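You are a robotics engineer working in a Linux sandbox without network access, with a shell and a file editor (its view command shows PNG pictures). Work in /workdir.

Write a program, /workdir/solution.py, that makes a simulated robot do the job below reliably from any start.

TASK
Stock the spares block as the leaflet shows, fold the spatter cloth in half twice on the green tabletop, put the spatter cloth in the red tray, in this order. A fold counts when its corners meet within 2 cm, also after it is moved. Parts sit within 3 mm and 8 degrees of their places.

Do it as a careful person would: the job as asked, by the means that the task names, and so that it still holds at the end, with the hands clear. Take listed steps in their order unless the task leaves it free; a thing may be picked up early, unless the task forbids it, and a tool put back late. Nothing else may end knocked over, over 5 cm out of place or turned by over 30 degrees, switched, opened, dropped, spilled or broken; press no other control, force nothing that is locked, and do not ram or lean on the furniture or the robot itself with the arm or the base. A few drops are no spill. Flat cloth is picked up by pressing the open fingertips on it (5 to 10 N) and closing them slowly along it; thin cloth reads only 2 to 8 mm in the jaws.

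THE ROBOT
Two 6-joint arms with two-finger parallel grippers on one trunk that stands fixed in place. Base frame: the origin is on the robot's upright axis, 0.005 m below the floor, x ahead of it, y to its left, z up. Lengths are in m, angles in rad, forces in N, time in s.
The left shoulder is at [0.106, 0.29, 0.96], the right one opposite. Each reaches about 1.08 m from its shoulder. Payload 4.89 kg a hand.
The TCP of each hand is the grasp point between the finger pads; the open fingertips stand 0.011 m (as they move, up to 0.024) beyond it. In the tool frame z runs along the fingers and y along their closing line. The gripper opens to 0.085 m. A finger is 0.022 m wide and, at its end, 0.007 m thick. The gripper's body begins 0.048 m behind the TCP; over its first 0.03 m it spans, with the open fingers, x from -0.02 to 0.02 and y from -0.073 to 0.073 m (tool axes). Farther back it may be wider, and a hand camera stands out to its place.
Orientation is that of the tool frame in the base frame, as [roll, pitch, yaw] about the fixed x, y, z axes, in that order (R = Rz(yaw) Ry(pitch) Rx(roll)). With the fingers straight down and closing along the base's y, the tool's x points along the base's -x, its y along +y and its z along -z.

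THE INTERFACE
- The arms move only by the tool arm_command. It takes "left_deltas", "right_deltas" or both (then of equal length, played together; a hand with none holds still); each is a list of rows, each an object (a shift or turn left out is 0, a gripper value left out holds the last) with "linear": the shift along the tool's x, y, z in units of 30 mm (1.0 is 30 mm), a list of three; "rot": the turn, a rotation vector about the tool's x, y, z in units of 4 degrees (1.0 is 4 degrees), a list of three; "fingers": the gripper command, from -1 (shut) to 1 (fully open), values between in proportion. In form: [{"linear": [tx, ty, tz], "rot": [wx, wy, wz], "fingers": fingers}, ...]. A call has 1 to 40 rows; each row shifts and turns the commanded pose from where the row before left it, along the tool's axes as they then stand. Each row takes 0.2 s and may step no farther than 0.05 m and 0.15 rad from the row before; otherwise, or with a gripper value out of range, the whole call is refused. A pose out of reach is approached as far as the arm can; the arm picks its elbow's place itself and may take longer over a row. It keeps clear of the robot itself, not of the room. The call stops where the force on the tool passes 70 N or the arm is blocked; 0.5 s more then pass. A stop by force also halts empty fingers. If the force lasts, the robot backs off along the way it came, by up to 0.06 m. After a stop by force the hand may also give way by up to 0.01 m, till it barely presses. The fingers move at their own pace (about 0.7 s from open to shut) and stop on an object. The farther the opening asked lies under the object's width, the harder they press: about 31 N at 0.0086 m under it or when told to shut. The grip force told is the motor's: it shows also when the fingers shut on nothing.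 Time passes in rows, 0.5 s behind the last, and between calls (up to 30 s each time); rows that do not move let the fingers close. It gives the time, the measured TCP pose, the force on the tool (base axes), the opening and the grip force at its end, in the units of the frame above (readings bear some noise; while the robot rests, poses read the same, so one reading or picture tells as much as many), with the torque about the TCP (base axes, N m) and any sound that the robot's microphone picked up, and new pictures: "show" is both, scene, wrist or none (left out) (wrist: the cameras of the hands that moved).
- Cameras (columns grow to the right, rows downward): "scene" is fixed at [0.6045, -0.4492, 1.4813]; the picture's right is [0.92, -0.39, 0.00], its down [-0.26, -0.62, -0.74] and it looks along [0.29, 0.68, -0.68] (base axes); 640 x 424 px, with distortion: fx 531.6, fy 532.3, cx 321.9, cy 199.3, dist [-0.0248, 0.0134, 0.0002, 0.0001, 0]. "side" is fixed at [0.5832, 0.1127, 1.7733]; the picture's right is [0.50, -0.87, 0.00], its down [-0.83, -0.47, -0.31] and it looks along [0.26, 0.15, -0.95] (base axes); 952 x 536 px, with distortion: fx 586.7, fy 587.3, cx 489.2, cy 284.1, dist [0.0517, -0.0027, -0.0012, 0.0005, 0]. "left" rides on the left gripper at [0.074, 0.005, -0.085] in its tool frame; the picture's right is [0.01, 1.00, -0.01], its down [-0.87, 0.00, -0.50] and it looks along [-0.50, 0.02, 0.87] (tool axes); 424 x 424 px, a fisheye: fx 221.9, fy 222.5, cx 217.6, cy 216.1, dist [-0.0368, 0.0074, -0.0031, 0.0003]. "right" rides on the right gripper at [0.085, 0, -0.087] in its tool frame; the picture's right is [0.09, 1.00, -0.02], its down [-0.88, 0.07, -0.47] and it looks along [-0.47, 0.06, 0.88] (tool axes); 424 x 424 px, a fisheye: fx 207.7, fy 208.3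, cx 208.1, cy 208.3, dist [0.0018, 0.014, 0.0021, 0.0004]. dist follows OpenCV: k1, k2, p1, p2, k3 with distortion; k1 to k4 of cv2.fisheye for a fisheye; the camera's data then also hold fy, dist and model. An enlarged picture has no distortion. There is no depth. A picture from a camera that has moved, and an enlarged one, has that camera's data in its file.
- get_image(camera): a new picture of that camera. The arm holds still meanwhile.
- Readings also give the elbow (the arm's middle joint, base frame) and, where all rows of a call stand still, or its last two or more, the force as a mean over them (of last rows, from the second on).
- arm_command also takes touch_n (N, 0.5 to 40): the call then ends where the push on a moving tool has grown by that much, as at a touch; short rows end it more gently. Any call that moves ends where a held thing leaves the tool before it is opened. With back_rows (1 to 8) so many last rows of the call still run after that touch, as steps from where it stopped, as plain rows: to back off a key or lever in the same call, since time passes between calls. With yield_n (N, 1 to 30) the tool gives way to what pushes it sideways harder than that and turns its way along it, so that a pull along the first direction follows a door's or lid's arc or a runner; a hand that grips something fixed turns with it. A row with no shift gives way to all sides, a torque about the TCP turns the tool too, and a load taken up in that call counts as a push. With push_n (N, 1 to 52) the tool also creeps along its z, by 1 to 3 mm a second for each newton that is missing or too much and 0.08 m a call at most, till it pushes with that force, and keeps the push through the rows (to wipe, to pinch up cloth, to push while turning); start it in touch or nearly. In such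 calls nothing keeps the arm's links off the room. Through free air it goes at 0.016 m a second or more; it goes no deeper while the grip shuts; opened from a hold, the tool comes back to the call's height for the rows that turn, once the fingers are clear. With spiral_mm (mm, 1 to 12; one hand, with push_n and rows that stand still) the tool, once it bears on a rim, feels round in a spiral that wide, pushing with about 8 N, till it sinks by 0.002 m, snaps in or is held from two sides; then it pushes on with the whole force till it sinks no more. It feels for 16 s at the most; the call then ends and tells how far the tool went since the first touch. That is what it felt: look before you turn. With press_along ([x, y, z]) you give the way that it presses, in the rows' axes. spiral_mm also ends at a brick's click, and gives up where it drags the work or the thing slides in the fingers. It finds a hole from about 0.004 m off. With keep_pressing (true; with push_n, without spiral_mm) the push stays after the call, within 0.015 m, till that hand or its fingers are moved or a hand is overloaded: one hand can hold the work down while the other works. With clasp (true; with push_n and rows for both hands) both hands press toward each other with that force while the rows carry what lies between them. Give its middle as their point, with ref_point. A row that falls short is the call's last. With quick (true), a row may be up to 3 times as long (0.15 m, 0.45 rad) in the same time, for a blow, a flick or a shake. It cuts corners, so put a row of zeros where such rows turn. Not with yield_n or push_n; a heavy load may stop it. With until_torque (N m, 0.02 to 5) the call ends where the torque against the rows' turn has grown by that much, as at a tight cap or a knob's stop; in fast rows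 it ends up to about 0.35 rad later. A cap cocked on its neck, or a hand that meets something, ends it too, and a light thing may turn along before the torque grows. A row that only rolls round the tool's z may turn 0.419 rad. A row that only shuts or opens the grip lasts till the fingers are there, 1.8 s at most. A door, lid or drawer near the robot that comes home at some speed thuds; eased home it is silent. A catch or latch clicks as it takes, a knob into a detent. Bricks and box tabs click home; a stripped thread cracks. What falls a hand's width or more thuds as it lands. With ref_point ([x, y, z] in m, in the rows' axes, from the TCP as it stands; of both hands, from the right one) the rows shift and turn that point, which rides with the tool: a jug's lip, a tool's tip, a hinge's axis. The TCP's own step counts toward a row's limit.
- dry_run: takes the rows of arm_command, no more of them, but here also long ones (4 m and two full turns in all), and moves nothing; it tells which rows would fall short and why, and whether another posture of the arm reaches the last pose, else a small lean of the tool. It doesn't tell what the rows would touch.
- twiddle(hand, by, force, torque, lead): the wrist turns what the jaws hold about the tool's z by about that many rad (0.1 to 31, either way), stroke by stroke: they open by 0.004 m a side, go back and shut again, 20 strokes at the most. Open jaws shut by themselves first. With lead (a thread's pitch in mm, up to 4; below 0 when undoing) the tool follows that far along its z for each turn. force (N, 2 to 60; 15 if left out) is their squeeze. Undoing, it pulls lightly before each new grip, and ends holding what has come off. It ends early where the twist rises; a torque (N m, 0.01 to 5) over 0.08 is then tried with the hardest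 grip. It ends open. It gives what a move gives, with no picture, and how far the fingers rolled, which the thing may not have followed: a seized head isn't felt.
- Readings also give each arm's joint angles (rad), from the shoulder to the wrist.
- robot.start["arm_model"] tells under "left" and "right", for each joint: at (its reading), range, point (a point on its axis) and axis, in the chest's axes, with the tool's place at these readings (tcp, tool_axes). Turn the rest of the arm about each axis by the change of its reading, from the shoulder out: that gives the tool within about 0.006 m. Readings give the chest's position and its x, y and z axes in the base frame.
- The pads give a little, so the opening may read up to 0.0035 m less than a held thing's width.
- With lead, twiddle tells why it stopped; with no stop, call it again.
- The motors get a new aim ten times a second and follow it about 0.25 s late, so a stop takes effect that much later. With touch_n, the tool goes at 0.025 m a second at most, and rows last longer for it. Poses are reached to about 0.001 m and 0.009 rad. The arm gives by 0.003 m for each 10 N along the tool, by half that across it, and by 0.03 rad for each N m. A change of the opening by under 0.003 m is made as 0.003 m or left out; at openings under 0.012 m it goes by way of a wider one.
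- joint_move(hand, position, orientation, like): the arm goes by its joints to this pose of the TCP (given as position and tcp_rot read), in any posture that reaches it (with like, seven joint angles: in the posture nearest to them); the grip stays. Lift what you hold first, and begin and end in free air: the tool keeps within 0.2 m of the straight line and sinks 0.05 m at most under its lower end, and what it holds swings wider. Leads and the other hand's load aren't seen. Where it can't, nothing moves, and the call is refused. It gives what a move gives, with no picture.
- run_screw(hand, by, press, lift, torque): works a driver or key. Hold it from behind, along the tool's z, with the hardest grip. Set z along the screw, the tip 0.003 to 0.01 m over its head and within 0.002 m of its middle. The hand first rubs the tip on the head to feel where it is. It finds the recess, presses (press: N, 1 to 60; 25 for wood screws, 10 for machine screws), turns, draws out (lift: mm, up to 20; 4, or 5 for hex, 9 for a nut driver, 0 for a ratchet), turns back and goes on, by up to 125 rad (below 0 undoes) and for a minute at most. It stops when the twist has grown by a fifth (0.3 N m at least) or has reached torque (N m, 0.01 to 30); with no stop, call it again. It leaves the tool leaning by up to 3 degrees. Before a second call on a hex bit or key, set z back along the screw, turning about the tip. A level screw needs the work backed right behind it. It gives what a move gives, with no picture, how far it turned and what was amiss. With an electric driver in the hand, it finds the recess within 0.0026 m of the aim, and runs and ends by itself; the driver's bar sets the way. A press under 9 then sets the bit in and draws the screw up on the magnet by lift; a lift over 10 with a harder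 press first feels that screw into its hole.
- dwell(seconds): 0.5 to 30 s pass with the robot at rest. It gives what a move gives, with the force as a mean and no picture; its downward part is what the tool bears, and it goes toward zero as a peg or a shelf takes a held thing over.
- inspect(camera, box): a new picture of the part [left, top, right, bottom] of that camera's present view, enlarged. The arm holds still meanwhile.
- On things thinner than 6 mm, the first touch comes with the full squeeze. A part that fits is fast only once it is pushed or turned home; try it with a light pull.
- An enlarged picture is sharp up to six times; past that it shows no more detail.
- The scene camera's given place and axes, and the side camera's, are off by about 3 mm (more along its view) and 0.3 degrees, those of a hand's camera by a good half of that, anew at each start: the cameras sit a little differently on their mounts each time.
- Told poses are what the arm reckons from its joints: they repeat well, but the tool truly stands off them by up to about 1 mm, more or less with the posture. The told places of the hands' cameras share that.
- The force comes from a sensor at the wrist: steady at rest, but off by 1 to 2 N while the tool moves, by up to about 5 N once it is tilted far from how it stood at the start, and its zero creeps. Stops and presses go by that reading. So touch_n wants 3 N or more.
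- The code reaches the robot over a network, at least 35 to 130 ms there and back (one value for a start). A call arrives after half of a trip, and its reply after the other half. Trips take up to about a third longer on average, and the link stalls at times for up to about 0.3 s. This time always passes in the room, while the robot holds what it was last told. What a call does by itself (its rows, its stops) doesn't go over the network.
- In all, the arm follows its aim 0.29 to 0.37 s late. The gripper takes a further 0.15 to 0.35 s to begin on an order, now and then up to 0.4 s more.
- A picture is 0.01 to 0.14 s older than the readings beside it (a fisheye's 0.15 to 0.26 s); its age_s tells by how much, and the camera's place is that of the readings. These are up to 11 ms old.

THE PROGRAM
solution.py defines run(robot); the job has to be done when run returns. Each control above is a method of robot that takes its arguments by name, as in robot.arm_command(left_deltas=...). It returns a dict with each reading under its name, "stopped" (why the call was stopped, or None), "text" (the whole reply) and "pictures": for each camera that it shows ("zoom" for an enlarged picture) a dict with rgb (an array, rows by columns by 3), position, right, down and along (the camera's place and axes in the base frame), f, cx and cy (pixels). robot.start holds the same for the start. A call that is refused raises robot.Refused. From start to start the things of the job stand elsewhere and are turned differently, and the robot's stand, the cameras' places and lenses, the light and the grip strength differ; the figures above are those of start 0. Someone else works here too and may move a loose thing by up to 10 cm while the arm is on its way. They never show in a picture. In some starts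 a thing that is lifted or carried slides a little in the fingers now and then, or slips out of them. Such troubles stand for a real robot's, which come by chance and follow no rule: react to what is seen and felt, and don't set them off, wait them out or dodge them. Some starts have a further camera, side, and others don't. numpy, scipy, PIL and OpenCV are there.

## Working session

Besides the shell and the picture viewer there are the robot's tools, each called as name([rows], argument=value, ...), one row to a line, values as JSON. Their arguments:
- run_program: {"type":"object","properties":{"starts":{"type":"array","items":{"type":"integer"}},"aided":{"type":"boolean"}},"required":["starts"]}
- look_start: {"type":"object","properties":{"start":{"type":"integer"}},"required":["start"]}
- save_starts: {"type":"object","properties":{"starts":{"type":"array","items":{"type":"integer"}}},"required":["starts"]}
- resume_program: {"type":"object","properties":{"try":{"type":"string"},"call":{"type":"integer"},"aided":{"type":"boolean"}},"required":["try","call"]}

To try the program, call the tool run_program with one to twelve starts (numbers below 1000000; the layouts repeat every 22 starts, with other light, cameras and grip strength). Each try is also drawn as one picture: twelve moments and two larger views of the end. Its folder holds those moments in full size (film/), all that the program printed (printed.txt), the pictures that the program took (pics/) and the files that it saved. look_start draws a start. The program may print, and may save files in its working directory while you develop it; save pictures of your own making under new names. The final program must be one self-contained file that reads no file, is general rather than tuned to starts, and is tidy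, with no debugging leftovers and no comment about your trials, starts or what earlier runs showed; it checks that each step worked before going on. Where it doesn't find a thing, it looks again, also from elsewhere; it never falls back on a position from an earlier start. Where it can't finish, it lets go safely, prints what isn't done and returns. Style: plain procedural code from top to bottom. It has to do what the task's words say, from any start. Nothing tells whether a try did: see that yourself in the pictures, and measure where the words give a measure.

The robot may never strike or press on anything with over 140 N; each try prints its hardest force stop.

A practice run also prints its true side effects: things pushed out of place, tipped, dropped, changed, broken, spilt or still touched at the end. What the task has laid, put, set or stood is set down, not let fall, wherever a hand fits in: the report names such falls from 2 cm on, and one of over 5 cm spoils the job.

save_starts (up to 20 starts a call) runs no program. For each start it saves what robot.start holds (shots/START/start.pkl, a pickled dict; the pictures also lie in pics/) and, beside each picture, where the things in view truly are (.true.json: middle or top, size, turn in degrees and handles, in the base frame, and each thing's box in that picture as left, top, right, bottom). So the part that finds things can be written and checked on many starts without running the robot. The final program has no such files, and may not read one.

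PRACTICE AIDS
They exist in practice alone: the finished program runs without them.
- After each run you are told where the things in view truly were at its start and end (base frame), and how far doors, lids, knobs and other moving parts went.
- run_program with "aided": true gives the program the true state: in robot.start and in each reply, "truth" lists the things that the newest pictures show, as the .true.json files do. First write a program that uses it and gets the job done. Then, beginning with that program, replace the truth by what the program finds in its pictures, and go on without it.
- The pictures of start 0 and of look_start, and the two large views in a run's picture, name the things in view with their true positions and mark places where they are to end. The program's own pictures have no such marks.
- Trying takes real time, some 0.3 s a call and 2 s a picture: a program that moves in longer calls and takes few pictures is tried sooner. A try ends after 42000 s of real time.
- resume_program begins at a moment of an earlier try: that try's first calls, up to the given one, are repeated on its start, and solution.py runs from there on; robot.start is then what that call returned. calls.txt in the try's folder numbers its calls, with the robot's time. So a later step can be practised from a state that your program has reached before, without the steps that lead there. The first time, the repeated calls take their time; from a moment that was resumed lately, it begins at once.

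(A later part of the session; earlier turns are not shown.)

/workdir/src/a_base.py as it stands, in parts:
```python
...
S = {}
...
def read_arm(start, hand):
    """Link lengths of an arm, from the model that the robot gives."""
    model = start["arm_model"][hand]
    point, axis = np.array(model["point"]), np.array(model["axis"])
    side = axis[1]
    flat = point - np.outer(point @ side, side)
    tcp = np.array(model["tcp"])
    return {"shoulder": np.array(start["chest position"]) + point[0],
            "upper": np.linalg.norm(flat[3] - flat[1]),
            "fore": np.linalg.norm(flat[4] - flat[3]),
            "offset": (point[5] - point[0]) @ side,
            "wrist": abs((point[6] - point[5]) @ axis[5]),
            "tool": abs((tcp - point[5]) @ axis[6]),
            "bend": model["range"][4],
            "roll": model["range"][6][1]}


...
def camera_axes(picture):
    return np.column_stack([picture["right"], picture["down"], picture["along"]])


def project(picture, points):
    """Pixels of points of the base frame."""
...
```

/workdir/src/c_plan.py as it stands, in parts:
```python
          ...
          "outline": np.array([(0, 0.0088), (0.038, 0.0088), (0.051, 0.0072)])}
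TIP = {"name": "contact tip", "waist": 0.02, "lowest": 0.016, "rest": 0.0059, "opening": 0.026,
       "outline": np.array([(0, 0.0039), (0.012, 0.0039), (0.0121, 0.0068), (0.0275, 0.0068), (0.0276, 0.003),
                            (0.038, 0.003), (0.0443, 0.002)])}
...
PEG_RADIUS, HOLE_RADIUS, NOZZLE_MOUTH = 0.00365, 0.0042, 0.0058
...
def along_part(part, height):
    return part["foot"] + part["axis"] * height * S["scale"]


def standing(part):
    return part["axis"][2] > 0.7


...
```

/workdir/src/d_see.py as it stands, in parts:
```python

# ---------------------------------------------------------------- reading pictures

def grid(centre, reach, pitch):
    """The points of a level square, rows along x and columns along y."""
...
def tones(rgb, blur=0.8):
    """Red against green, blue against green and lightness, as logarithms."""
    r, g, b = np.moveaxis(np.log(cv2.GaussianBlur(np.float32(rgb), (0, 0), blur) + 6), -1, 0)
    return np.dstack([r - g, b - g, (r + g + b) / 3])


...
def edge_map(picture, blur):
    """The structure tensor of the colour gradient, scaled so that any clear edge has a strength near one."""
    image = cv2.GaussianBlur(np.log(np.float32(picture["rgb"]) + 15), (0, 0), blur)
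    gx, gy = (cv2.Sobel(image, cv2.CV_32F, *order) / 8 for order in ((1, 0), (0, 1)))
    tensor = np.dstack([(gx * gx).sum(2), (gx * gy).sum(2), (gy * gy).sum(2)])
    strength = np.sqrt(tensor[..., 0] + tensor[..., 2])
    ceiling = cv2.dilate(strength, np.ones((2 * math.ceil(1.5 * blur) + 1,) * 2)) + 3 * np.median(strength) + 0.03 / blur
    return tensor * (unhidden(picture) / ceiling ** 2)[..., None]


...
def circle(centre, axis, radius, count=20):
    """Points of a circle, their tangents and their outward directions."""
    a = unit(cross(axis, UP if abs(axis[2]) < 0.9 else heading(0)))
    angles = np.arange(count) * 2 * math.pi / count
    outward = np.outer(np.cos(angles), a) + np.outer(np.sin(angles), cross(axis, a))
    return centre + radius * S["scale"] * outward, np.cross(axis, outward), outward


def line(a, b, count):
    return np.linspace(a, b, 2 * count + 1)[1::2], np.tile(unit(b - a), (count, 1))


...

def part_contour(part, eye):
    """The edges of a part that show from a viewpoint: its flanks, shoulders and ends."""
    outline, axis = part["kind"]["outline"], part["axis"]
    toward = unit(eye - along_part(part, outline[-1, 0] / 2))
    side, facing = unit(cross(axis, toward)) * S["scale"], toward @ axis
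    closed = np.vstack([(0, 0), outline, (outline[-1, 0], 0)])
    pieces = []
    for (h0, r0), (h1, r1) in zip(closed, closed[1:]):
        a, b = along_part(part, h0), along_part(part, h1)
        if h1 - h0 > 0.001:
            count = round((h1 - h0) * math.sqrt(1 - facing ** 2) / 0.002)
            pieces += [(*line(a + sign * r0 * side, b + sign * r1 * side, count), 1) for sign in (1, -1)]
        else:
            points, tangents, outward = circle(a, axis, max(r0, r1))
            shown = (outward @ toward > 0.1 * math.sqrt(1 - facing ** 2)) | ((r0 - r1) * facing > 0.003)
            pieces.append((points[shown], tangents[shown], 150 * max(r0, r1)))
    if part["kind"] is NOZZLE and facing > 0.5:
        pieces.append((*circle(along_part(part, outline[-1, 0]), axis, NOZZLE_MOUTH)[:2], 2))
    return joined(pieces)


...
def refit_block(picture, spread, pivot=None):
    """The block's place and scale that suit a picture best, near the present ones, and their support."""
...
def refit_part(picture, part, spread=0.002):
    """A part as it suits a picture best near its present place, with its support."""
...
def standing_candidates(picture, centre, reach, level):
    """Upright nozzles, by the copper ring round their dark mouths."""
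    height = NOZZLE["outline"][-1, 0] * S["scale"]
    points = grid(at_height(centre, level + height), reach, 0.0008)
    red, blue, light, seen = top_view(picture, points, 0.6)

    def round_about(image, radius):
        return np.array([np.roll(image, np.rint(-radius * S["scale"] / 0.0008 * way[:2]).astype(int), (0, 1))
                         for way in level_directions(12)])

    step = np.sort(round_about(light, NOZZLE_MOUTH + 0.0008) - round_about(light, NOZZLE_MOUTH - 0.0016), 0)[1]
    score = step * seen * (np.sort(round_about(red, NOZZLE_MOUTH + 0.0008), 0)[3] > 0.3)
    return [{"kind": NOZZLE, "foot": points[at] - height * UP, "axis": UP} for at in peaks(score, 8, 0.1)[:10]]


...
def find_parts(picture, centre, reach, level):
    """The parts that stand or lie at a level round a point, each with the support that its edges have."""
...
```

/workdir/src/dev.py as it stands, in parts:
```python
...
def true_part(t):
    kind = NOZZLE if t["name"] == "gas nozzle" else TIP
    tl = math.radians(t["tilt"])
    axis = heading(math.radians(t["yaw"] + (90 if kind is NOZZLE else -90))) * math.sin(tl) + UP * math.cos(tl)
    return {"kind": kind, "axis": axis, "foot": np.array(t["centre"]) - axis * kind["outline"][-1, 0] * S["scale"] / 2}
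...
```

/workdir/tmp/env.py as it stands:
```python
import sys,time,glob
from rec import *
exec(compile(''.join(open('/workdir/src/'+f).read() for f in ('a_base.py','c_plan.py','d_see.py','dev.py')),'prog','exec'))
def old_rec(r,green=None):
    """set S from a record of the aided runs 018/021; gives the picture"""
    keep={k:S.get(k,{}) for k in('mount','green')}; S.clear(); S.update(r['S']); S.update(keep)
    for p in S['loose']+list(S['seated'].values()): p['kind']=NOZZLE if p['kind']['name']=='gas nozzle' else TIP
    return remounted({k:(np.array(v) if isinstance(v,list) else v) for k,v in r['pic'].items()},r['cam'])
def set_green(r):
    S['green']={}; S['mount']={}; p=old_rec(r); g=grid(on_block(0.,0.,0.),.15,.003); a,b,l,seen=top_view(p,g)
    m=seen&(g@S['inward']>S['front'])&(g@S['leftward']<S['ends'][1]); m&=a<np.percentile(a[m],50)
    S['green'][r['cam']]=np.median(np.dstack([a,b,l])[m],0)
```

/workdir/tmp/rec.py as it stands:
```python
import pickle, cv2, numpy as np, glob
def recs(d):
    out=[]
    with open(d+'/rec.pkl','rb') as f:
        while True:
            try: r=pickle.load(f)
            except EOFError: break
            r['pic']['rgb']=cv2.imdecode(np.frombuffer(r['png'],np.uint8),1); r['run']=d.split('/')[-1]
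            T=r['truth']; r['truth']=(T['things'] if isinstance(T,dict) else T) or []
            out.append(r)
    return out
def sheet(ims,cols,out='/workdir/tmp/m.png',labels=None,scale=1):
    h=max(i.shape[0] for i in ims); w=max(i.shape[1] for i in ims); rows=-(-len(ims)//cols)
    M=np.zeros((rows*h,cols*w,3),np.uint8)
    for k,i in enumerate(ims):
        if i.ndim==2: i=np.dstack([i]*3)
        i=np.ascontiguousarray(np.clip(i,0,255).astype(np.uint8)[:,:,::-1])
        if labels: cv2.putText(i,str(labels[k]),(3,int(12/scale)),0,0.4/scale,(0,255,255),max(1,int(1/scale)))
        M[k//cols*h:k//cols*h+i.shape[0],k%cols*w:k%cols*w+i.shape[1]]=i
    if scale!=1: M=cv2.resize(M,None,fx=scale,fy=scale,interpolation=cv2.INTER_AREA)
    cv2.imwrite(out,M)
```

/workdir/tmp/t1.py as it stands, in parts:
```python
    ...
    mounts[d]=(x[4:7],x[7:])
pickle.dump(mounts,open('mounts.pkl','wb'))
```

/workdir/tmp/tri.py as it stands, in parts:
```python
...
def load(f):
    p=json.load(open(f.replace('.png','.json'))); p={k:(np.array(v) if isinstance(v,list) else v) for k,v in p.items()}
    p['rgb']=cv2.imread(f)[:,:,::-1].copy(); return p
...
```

```bash
cd /workdir/tmp && cat > t3.py <<'E'
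from env import *
mounts=pickle.load(open('mounts.pkl','rb'))
ims=[];labs=[]
def draw(im,p,part,col):
    c=part_contour(part,p['position'])
    for x,y in project(p,c[0]): 
        if 0<=x<im.shape[1] and 0<=y<im.shape[0]: im[int(y+.5)%im.shape[0],int(x+.5)%im.shape[1]]=col
for d in sorted(mounts):
    R=recs(d); hi=[r for r in R if r['tag'][0]=='high' and r['tags'][0]=='zoom']; set_green(hi[0]); S['mount']={hi[0]['cam']:mounts[d]}
    for r in hi[:4]:
        p=old_rec(r); t0=time.time()
        ray=camera_axes(p)@[(212-p['cx'])/p['f'],(212-p['cy'])/p['f'],1]; c=p['position']+ray*(S['top']-p['position'][2])/ray[2]
        F=find_parts(p,c,.2,S['top']); dt=time.time()-t0
        F=[f for f in F if f['foot']@S['inward']>S['front'] and f['foot']@S['leftward']<S['ends'][1]+.03]
        T=[true_part(t) for t in r['truth'] if t['name'] in('gas nozzle','contact tip')]
        o=''; im=p['rgb'].copy(); used=set()
        for t in T:
            m=[(np.linalg.norm(along_part(f,.022)-along_part(t,.022)),i) for i,f in enumerate(F)]
            px=project(p,along_part(t,.022))
            if m and min(m)[0]<.012:
                f=F[min(m)[1]]; used.add(min(m)[1]); a=math.degrees(math.acos(np.clip(f['axis']@t['axis'],-1,1)))
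                o+=f" {t['kind']['name'][0]}{'' if f['kind'] is t['kind'] else '!K'}{min(m)[0]*1000:.1f}/{a:.0f}/{f['support']:.2f}"
            elif (px>15).all() and (px<409).all(): o+=f" {t['kind']['name'][0]}MISS"
        for i,f in enumerate(F):
            draw(im,p,f,(0,255,0) if i in used else (0,255,255))
            if i not in used: o+=f" F{f['kind']['name'][0]}{f['support']:.2f}"
        print(d[-7:],o.replace('0.','.'),round(dt,1)); ims.append(im); labs.append(d[-7:])
pickle.dump((ims,labs),open('ims.pkl','wb')); sheet(ims[:12],4,labels=labs)
E
python t3.py
```

```text
_start0  g.6/0/.54 c3.1/3/.38 g.6/0/.56 c2.8/4/.41 g.6/0/.54 g.5/0/.52 Fg.38 Fg.34 Fg.33 Fc.33 Fc.32 Fc.28 Fg.27 1.3
_start0  c2.9/3/.35 c1.3/2/.39 g.8/0/.52 c.3/0/.39 g.5/0/.49 c2.2/1/.34 Fg.36 Fc.33 Fc.31 1.2
start12  g2.0/0/.62 c3.4/3/.38 g1.2/0/.60 g1.1/0/.58 c1.2/0/.37 g1.1/0/.58 Fg.33 Fg.30 Fg.22 1.1
start12  c2.2/2/.38 g1.0/0/.56 c2.4/2/.38 g.9/0/.55 c1.5/3/.36 g1.1/0/.54 c1.3/3/.36 Fg.38 Fg.33 Fc.30 Fc.24 1.1
_start1  g1.4/0/.53 c2.9/2/.37 g1.4/0/.52 c2.6/2/.37 c2.5/0/.39 g1.3/0/.55 c3.0/1/.38 Fg.45 Fg.39 Fg.22 Fc.22 1.2
_start1  g1.3/0/.52 c2.3/3/.36 g1.5/0/.51 c2.6/3/.36 g2.3/0/.54 c2.1/0/.37 c2.5/1/.36 0.9
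_start1  c2.6/2/.37 g1.4/0/.52 c2.6/2/.36 c2.2/1/.39 g1.9/0/.55 c2.8/1/.39 Fg.45 Fg.42 Fg.40 Fc.22 1.3
_start1  c2.4/2/.37 g1.3/0/.52 c2.5/3/.36 g2.3/0/.54 c2.3/2/.38 c2.7/0/.37 Fg.46 Fc.27 Fc.23 1.1
start13  g1.3/0/.53 c1.3/3/.33 gMISS g1.4/0/.54 c1.1/1/.38 Fg.39 Fg.39 Fg.37 Fc.36 Fg.32 Fc.32 Fg.31 1.5
start13  g.9/0/.52 c1.6/3/.38 c.3/0/.41 g1.0/0/.54 c.8/1/.38 g.4/0/.61 c1.2/0/.50 Fg.38 Fc.35 Fg.33 1.4
start17  g1.0/0/.54 c3.3/3/.37 g1.1/0/.57 c1.2/2/.36 g1.0/0/.54 c2.1/0/.37 g1.3/0/.55 Fc.32 Fc.31 Fc.28 1.0
start17  g1.0/0/.51 c2.2/2/.35 c.9/3/.37 c2.1/3/.34 g1.3/0/.54 c1.6/2/.38 Fg.35 Fc.34 Fg.25 1.2
start17  g.8/0/.55 c3.3/3/.37 g.9/0/.57 c1.1/2/.37 g1.3/0/.55 c2.0/0/.37 g1.2/0/.54 Fg.30 Fc.32 Fc.29 1.1
start17  g1.0/0/.50 c2.4/2/.35 c1.0/2/.37 c2.5/3/.35 g1.3/0/.54 c1.6/2/.37 Fg.36 Fc.30 1.1
_start2  c3.0/6/.36 g.5/0/.59 g.4/0/.58 c3.2/7/.35 g.7/0/.58 Fg.52 Fc.32 Fc.31 Fc.30 1.2
_start2  g.5/0/.61 c3.1/4/.35 c2.1/2/.37 c3.2/8/.33 g1.1/0/.50 c1.5/1/.39 Fc.32 Fc.29 Fc.28 Fg.26 Fc.22 1.2
start21  g.5/0/.56 c2.8/1/.42 g1.4/0/.55 c2.8/3/.40 g1.1/0/.58 c2.3/3/.35 Fg.34 Fg.25 Fg.23 Fg.22 Fg.21 Fc.27 1.2
start21  c3.8/3/.39 g.8/0/.51 c1.3/2/.36 c3.1/3/.36 c3.8/4/.32 Fg.22 Fg.20 Fc.29 1.1
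_start3  g2.2/0/.50 c1.5/2/.38 g2.2/0/.52 g2.3/0/.49 g1.3/0/.46 Fg.47 Fg.33 Fc.31 Fc.28 1.2
_start3  c2.2/1/.38 c1.9/2/.38 g2.3/0/.48 c1.3/2/.40 g.6/0/.45 c2.2/0/.40 Fg.33 Fc.32 Fc.25 1.2
_start3  gMISS cMISS gMISS gMISS gMISS c1.7/1/.39 Fc.32 Fc.32 Fc.26 0.9
_start3  gMISS cMISS c2.0/2/.39 gMISS c1.6/2/.41 c1.5/1/.38 Fc.32 Fg.32 Fc.26 1.0
_start5  g1.6/0/.58 c.6/1/.42 c4.7/5/.31 g2.0/0/.60 c1.8/3/.38 c5.1/3/.39 Fg.32 Fg.36 Fg.36 Fc.28 1.2
_start5  c1.2/1/.36 g1.7/0/.57 c3.3/3/.35 c1.9/1/.33 g2.5/0/.59 c3.2/2/.34 Fg.27 Fc.27 Fc.21 1.0
_start5  gMISS c1.5/1/.42 c3.4/6/.30 g1.0/0/.61 c2.9/3/.37 c3.0/1/.39 Fg.36 Fg.36 Fc.31 Fc.30 Fc.29 Fc.28 1.4
_start5  c2.5/4/.35 g.9/0/.57 c3.7/3/.36 c1.9/1/.34 g1.6/0/.59 c2.6/2/.35 Fg.29 Fc.27 Fc.21 1.1
_start7  g1.4/0/.54 c2.7/2/.37 g1.3/0/.53 c3.2/3/.39 g1.3/0/.60 c1.3/2/.36 c!K4.1/175/.37 Fg.36 Fg.36 Fg.33 Fc.32 Fg.31 Fg.28 1.5
_start7  c1.9/1/.36 g.5/0/.52 c2.3/3/.40 c2.0/2/.37 g.4/0/.55 c!K3.7/176/.39 Fc.37 Fg.32 Fc.32 Fc.31 Fg.25 1.2
```

View /workdir/tmp/m.png

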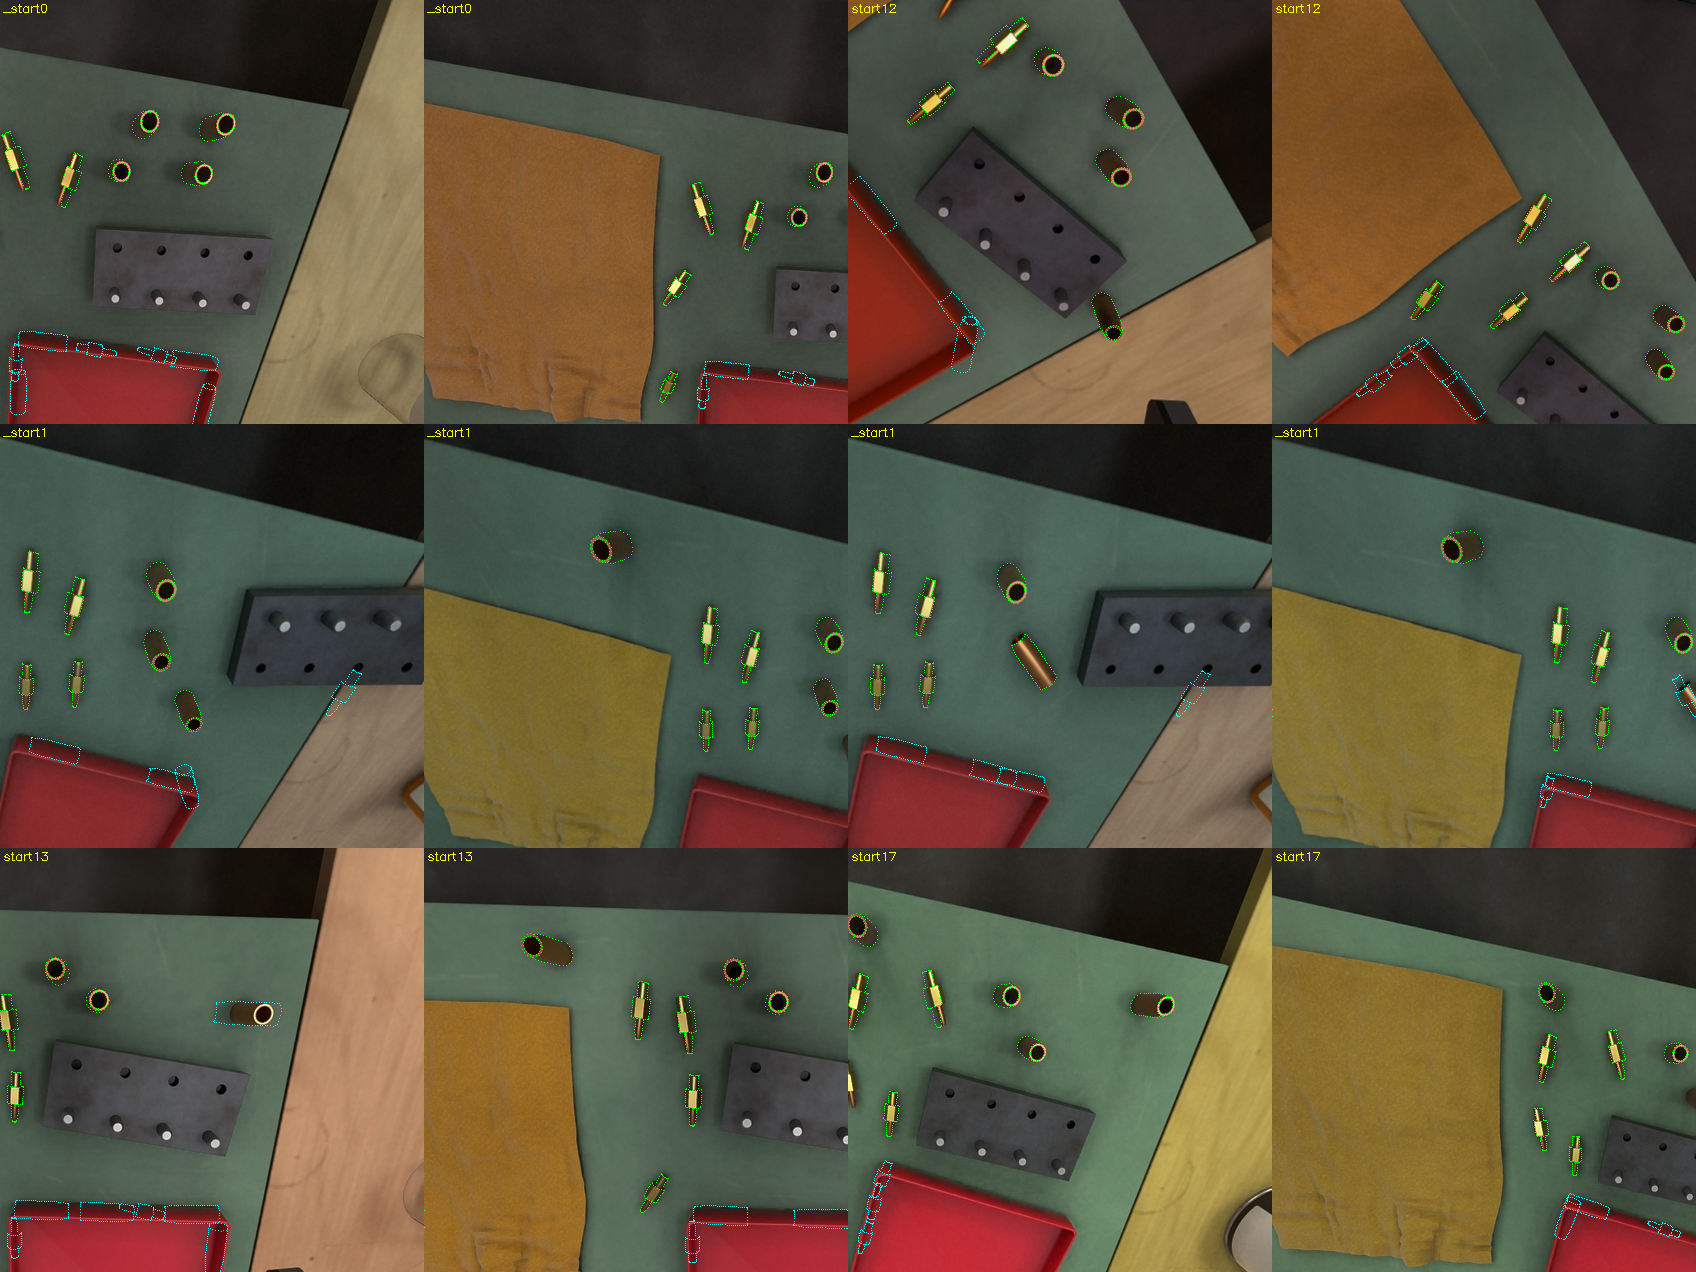

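```bash
cd /workdir/tmp && cat >> env.py <<'E'
def draw(im,p,part,col):
    for x,y in project(p,part_contour(part,p['position'])[0] if isinstance(part,dict) else part): 
        if 0<=x<im.shape[1] and 0<=y<im.shape[0]: cv2.circle(im,(int(x+.5),int(y+.5)),1,col,-1)
E
cat > t4.py <<'E'
from env import *
mounts=pickle.load(open('mounts.pkl','rb'))
ims=[];labs=[]
for d in sorted(mounts)[:8]:
    R=recs(d); hi=[r for r in R if r['tag'][0]=='high' and r['tags'][0]=='zoom']; set_green(hi[0]); S['mount']={hi[0]['cam']:mounts[d]}
    for r in [r for r in R if r['tag'][0]=='part' and r['tag'][1]['kind']['name']=='contact tip'][:2]:
        p=old_rec(r); q=r['tag'][1]
        t=min((true_part(t) for t in r['truth'] if t['name']=='contact tip'),key=lambda t:np.linalg.norm(t['foot']-q['foot']))
        f=refit_part(p,t); im=p['rgb'].copy(); draw(im,p,t,(255,0,0)); draw(im,p,f,(0,255,0)); ims.append(im[60:-60,60:-60]); labs.append(f"{d[-7:]} {f['support']:.2f}")
        print([x for x in r['truth'] if x['name']=='contact tip'][0]['size'],S['scale'],((f['foot']-t['foot'])*1000).round(1))
sheet(ims[:8],4,labels=labs)
E
python t4.py
```

```text
[0.014, 0.012, 0.044] 1.0 [ 1.  -0.8  0. ]
[0.014, 0.012, 0.044] 1.0 [-1.1  0.5  0. ]
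[0.014, 0.012, 0.046] 1.0303030303030303 [-0.4  0.1  0. ]
[0.014, 0.012, 0.046] 1.0303030303030303 [-0.9  0.8  0. ]
[0.014, 0.012, 0.046] 1.0484848484848484 [-0.2 -1.3  0. ]
[0.014, 0.012, 0.046] 1.0484848484848484 [0.1 0.7 0. ]
[0.013, 0.011, 0.042] 0.9575757575757575 [-0.3 -0.3  0. ]
[0.013, 0.011, 0.042] 0.9575757575757575 [-0.3 -0.7  0. ]
[0.013, 0.012, 0.044] 0.9939393939393939 [ 0.6 -0.1  0. ]
[0.013, 0.012, 0.044] 0.9939393939393939 [0.5 0.3 0. ]
[0.013, 0.012, 0.044] 0.9878787878787879 [ 0.2 -0.2  0. ]
[0.013, 0.012, 0.044] 0.9878787878787879 [-0.3 -0.   0. ]
[0.013, 0.011, 0.043] 0.9696969696969697 [ 1.  -0.5  0. ]
[0.013, 0.011, 0.043] 0.9696969696969697 [-0.7  0.3  0. ]
```

View /workdir/tmp/m.png

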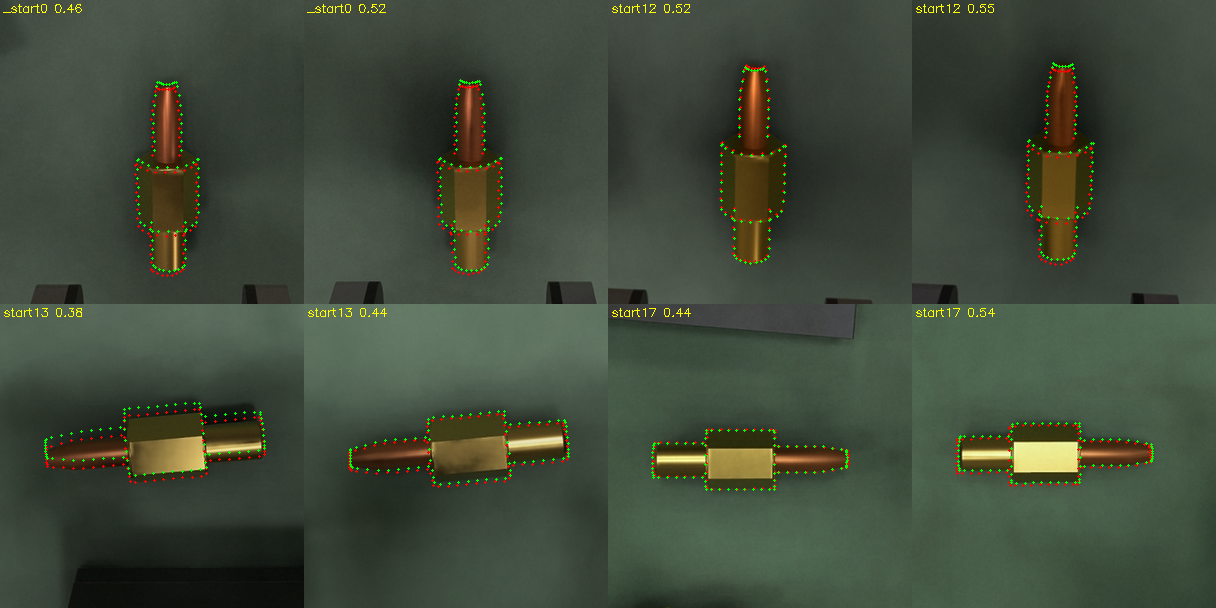

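```bash
cd /workdir && python - <<'E'
s=open('src/d_see.py').read()
s=s.replace('''    image = cv2.GaussianBlur(np.log(np.float32(picture["rgb"]) + 15), (0, 0), blur)
''','''    image = cv2.GaussianBlur(tones(picture["rgb"] + np.float32(OFF), 0.3) * np.float32([1, 1, LW]), (0, 0), blur)
''').replace("+ 0.03 / blur","+ FL / blur")
s=s.replace('''def part_contour(part, eye):''','''def hexagon_pieces(part, toward):
    """The edges that show of the hexagon of a lying contact tip."""
    (low, radius), (high, _) = TIP["outline"][2:4]
    low, high = along_part(part, low), along_part(part, high)
    corners = circle(np.zeros(3), part["axis"], radius, 6)[0]
    shown = (corners + np.roll(corners, 1, 0)) @ toward > 0
    pieces = [(*line(low + corner, high + corner, 7), 1) for corner in corners[shown | np.roll(shown, -1)]]
    for end, facing in ((low, -toward @ part["axis"]), (high, toward @ part["axis"])):
        pieces += [(*line(end + corners[k - 1], end + corners[k], 3), 1) for k in range(6)
                   if shown[k] or (facing > 0.3 and abs(corners[k][2] - corners[k - 1][2]) > 0.001)]
    return pieces


def part_contour(part, eye):''')
s=s.replace('''    pieces = []
    for (h0, r0), (h1, r1) in zip(closed, closed[1:]):
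        a, b = along_part(part, h0), along_part(part, h1)
''','''    steps, pieces = list(zip(closed, closed[1:])), []
    if part["kind"] is TIP and not standing(part):
        steps, pieces = steps[:2] + steps[5:], hexagon_pieces(part, toward)
    for (h0, r0), (h1, r1) in steps:
        a, b = along_part(part, h0), along_part(part, h1)
''')
s=s.replace("# ---------------------------------------------------------------- reading pictures\n","# ---------------------------------------------------------------- reading pictures\nOFF, LW, FL = 6, 0.5, 0.015\n")
open('src/d_see.py','w').write(s)
E
cd tmp && cat > t5.py <<'E'
from env import *
import env
mounts=pickle.load(open('mounts.pkl','rb'))
D={d:recs(d) for d in sorted(mounts)}
for cfg in [(9,1.7,.03),(6,.8,.02),(6,.5,.015),(6,.3,.01),(0,.3,.015),(0,.15,.01)]:
    env.OFF,env.LW,env.FL=cfg; out={}
    for d,R in D.items():
        hi=[r for r in R if r['tag'][0]=='high' and r['tags'][0]=='zoom']; S['mount']={hi[0]['cam']:mounts[d]}
        for r in hi[:2]+[r for r in R if r['tag'][0]=='part'][::2]:
            p=old_rec(r)
            for t in [true_part(t) for t in r['truth'] if t['name'] in('contact tip','gas nozzle')]:
                px=project(p,along_part(t,.022))
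                if not((px>50).all() and (px<374).all()): continue
                f=refit_part(p,dict(t,foot=t['foot']+[.001,-.001,0])); 
                out.setdefault((r['tag'][0],t['kind']['name'][0],bool(standing(t))),[]).append((np.linalg.norm(along_part(f,.022)-along_part(t,.022))*1000,math.degrees(math.acos(min(1,f['axis']@t['axis']))),f['support']))
        r=[r for r in R if r['tag'][0]=='calib'][2]; p=old_rec(r); b,s,sup=refit_block(p,(.004,.004,.03,.02)); out.setdefault(('block',),[]).append((np.linalg.norm(np.array(b[:2])-S['block'][:2])*1000,0,sup))
    print(cfg)
    for k,v in sorted(out.items()): v=np.array(v); print('   ',k,len(v),'med',np.median(v,0).round(2),'max',v.max(0)[:2].round(1),'minsup',v[:,2].min().round(2))
E
python t5.py
```

```text
(9, 1.7, 0.03)
    ('block',) 10 med [0.65 0.   0.68] max [1.2 0. ] minsup 0.62
    ('high', 'c', False) 51 med [0.96 2.14 0.38] max [2.6 5.9] minsup 0.33
    ('high', 'g', True) 44 med [1.18 0.   0.54] max [2.5 0. ] minsup 0.45
    ('part', 'c', False) 36 med [0.59 0.25 0.54] max [2.  1.2] minsup 0.21
    ('part', 'g', False) 2 med [0.63 0.5  0.5 ] max [0.7 0.7] minsup 0.48
    ('part', 'g', True) 21 med [0.89 0.   0.64] max [1.7 0. ] minsup 0.55
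(6, 0.8, 0.02)
    ('block',) 10 med [0.65 0.   0.67] max [1.2 0. ] minsup 0.61
    ('high', 'c', False) 51 med [0.9  0.32 0.47] max [2.2 2. ] minsup 0.4
    ('high', 'g', True) 44 med [1.2  0.   0.57] max [2.4 0. ] minsup 0.47
    ('part', 'c', False) 36 med [0.6  0.29 0.56] max [2.  1.2] minsup 0.22
    ('part', 'g', False) 2 med [0.72 0.43 0.56] max [0.8 0.5] minsup 0.55
    ('part', 'g', True) 21 med [0.92 0.   0.65] max [1.7 0. ] minsup 0.58
(6, 0.5, 0.015)
    ('block',) 10 med [0.65 0.   0.65] max [1.2 0. ] minsup 0.6
    ('high', 'c', False) 51 med [0.85 0.29 0.51] max [2.1 1.9] minsup 0.43
    ('high', 'g', True) 44 med [1.21 0.   0.59] max [2.4 0. ] minsup 0.5
    ('part', 'c', False) 36 med [0.58 0.26 0.57] max [1.9 1.1] minsup 0.23
    ('part', 'g', False) 2 med [0.73 0.45 0.59] max [0.8 0.5] minsup 0.57
    ('part', 'g', True) 21 med [0.92 0.   0.65] max [1.7 0. ] minsup 0.58
(6, 0.3, 0.01)
    ('block',) 10 med [0.67 0.   0.63] max [1.2 0. ] minsup 0.57
    ('high', 'c', False) 51 med [0.84 0.3  0.53] max [2.1 0.9] minsup 0.44
    ('high', 'g', True) 44 med [1.24 0.   0.62] max [2.3 0. ] minsup 0.53
    ('part', 'c', False) 36 med [0.59 0.26 0.58] max [1.9 1.1] minsup 0.23
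    ('part', 'g', False) 2 med [0.74 0.49 0.62] max [0.8 0.5] minsup 0.6
    ('part', 'g', True) 21 med [0.91 0.   0.65] max [1.7 0. ] minsup 0.56
(0, 0.3, 0.015)
    ('block',) 10 med [0.67 0.   0.61] max [1.2 0. ] minsup 0.55
    ('high', 'c', False) 51 med [0.86 0.3  0.51] max [2.1 0.9] minsup 0.43
    ('high', 'g', True) 44 med [1.19 0.   0.59] max [2.5 0. ] minsup 0.5
    ('part', 'c', False) 36 med [0.58 0.28 0.57] max [1.9 1.1] minsup 0.22
    ('part', 'g', False) 2 med [0.74 0.44 0.6 ] max [0.8 0.5] minsup 0.58
    ('part', 'g', True) 21 med [0.91 0.   0.64] max [1.7 0. ] minsup 0.56
(0, 0.15, 0.01)
    ('block',) 10 med [0.68 0.   0.56] max [1.2 0. ] minsup 0.49
    ('high', 'c', False) 51 med [0.89 0.31 0.51] max [2.1 1. ] minsup 0.44
    ('high', 'g', True) 44 med [1.21 0.   0.6 ] max [2.4 0. ] minsup 0.52
    ('part', 'c', False) 36 med [0.58 0.28 0.58] max [2.  1.1] minsup 0.23
    ('part', 'g', False) 2 med [0.75 0.45 0.62] max [0.8 0.5] minsup 0.6
    ('part', 'g', True) 21 med [0.89 0.   0.64] max [1.7 0. ] minsup 0.53
```

```bash
cd /workdir && python - <<'E'
s=open('src/d_see.py').read()
s=s.replace("OFF, LW, FL = 6, 0.5, 0.015\n","").replace('tones(picture["rgb"] + np.float32(OFF), 0.3) * np.float32([1, 1, LW])','tones(picture["rgb"], 0.3) * np.float32([1, 1, 0.35])').replace("FL / blur","0.01 / blur")
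s=s.replace("(np.sort(round_about(red, NOZZLE_MOUTH + 0.0008), 0)[3] > 0.3)","(np.sort(round_about(red - blue, NOZZLE_MOUTH + 0.0008), 0)[4] > 0.15)")
open('src/d_see.py','w').write(s)
E
cd tmp && python t3.py
```

```text
_start0  g.6/0/.59 c.4/0/.56 g.6/0/.61 c.4/0/.56 g.5/0/.61 g.6/0/.59 Fg.49 Fc.43 Fc.41 Fc.40 Fg.37 Fg.36 Fg.33 1.8
_start0  c.7/0/.53 c.9/0/.54 g.7/0/.58 c1.1/1/.46 g.5/0/.57 c.8/0/.52 Fc.42 Fc.38 Fc.38 Fg.37 1.6
start12  g1.9/0/.62 c.3/0/.60 g1.4/0/.64 g1.2/0/.62 c1.0/0/.55 g1.2/0/.61 Fc.39 Fg.36 Fg.22 1.5
start12  c.5/0/.56 g1.4/0/.61 c.7/0/.56 g1.2/0/.59 c.8/0/.52 g1.2/0/.57 c.3/0/.49 Fc.39 Fc.39 Fg.37 Fg.30 1.5
_start1  g1.1/0/.62 c2.0/0/.55 g1.4/0/.60 c1.7/0/.54 c1.7/1/.49 g1.1/0/.62 c2.7/0/.50 Fg.46 Fg.45 Fg.42 Fc.29 1.6
_start1  g1.1/0/.60 c1.9/0/.53 g1.5/0/.58 c1.5/0/.53 g2.1/0/.62 c1.7/0/.48 c1.8/0/.47 1.3
_start1  c1.9/0/.54 g1.4/0/.60 c1.6/0/.54 c1.7/1/.50 g1.8/0/.66 c2.0/0/.49 Fg.46 Fg.44 Fg.43 Fc.30 1.7
_start1  c1.8/0/.53 g1.3/0/.58 c1.6/0/.53 g2.1/0/.62 c1.7/1/.48 c2.1/0/.47 Fg.50 Fc.33 Fc.27 1.4
start13  g1.1/0/.61 c1.1/0/.43 g1.8/0/.59 g1.4/0/.61 c1.0/1/.55 Fc.47 Fc.45 Fg.44 Fc.41 Fg.39 Fg.36 Fg.30 1.8
start13  g.9/0/.59 c.6/1/.55 c.4/0/.55 g.9/0/.61 c.7/1/.54 g.4/0/.67 c1.0/0/.48 Fc.47 Fc.43 Fg.35 Fg.29 1.8
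start17  g.8/0/.62 c1.0/0/.56 g.9/0/.62 c1.1/0/.42 g.9/0/.61 c1.8/0/.51 g1.3/0/.60 Fc.40 Fc.39 Fc.35 1.4
start17  g.8/0/.61 c1.1/1/.54 c1.3/0/.53 c1.7/0/.49 g1.4/0/.62 c1.4/0/.50 Fc.46 Fg.42 Fg.37 Fc.22 1.5
start17  g.7/0/.62 c.9/0/.56 g.8/0/.62 c1.2/0/.42 g1.2/0/.61 c1.8/0/.51 g1.3/0/.58 Fg.33 Fc.40 Fc.35 1.4
start17  g.8/0/.60 c1.0/0/.53 c1.3/0/.52 c1.9/0/.50 g1.3/0/.62 c1.5/0/.49 Fg.41 Fc.40 Fc.21 1.5
_start2  c.9/0/.61 g.5/0/.62 g.4/0/.63 c1.0/0/.56 g.6/0/.61 Fg.60 Fc.36 Fc.36 Fc.36 Fc.22 1.6
_start2  g.5/0/.67 c.9/0/.54 c1.3/0/.54 c1.0/0/.50 g.8/0/.55 c1.1/0/.47 Fc.37 Fc.35 Fg.35 Fc.33 1.6
start21  g.6/0/.59 c1.0/1/.50 g1.5/0/.57 c.5/0/.52 g1.2/0/.58 c.3/1/.52 Fg.35 Fg.29 Fg.27 Fg.27 Fg.26 Fc.33 1.6
start21  c1.2/1/.44 g1.1/0/.54 c1.2/1/.52 c.3/0/.49 c.6/0/.46 Fg.25 Fg.22 Fc.37 1.5
_start3  g1.6/0/.51 c.7/0/.53 g1.9/0/.54 g1.5/0/.57 g2.5/0/.55 Fg.50 Fc.39 Fc.38 Fc.38 Fc.34 1.6
_start3  c.8/0/.52 c1.4/0/.53 g1.5/0/.57 c1.7/1/.47 g.8/0/.55 c2.0/0/.46 Fc.40 Fc.38 Fg.36 Fc.32 Fc.23 1.6
_start3  gMISS cMISS gMISS gMISS gMISS c1.1/0/.54 Fc.40 Fc.39 Fc.34 1.2
_start3  gMISS cMISS c1.3/0/.53 gMISS c1.7/1/.48 c.9/1/.52 Fc.40 Fg.36 Fc.32 Fc.23 1.3
_start5  g1.6/0/.64 c1.8/0/.58 c2.0/0/.43 g2.1/0/.65 c2.1/0/.55 c2.6/1/.54 Fg.33 Fg.44 Fg.43 Fc.37 Fc.35 1.6
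_start5  c1.3/0/.53 g1.4/0/.63 c1.7/0/.55 c1.6/0/.50 g2.4/0/.66 c1.8/1/.50 Fc.39 Fg.33 Fc.23 1.4
_start5  gMISS c.7/0/.59 c.8/0/.42 g1.0/1/.66 c1.0/0/.56 c1.3/1/.54 Fg.29 Fg.44 Fg.43 Fc.41 Fc.39 Fc.37 Fc.35 Fg.30 1.8
_start5  c.6/1/.53 g.8/0/.64 c1.0/1/.54 c1.0/0/.51 g1.5/0/.67 c1.2/1/.49 Fc.38 Fg.34 Fc.25 1.5
_start7  g1.6/0/.59 c.8/0/.55 g1.4/0/.57 c1.1/1/.56 g1.3/0/.59 c.4/0/.50 c.4/0/.50 Fg.37 Fg.42 Fc.40 Fg.35 Fg.31 2.0
_start7  c.3/0/.55 g.6/0/.57 c.4/0/.55 c.7/0/.50 g.6/0/.60 c.8/0/.50 Fc.44 Fc.40 Fc.38 Fg.34 Fg.27 1.7
```

```bash
cd /workdir/tmp && python - <<'E'
from rec import *
ims,labs=pickle.load(open('ims.pkl','rb'))
idx=[20,24,14,8]
sheet([ims[i] for i in idx],4,labels=[labs[i] for i in idx])
E
```

```text
(no output)
```

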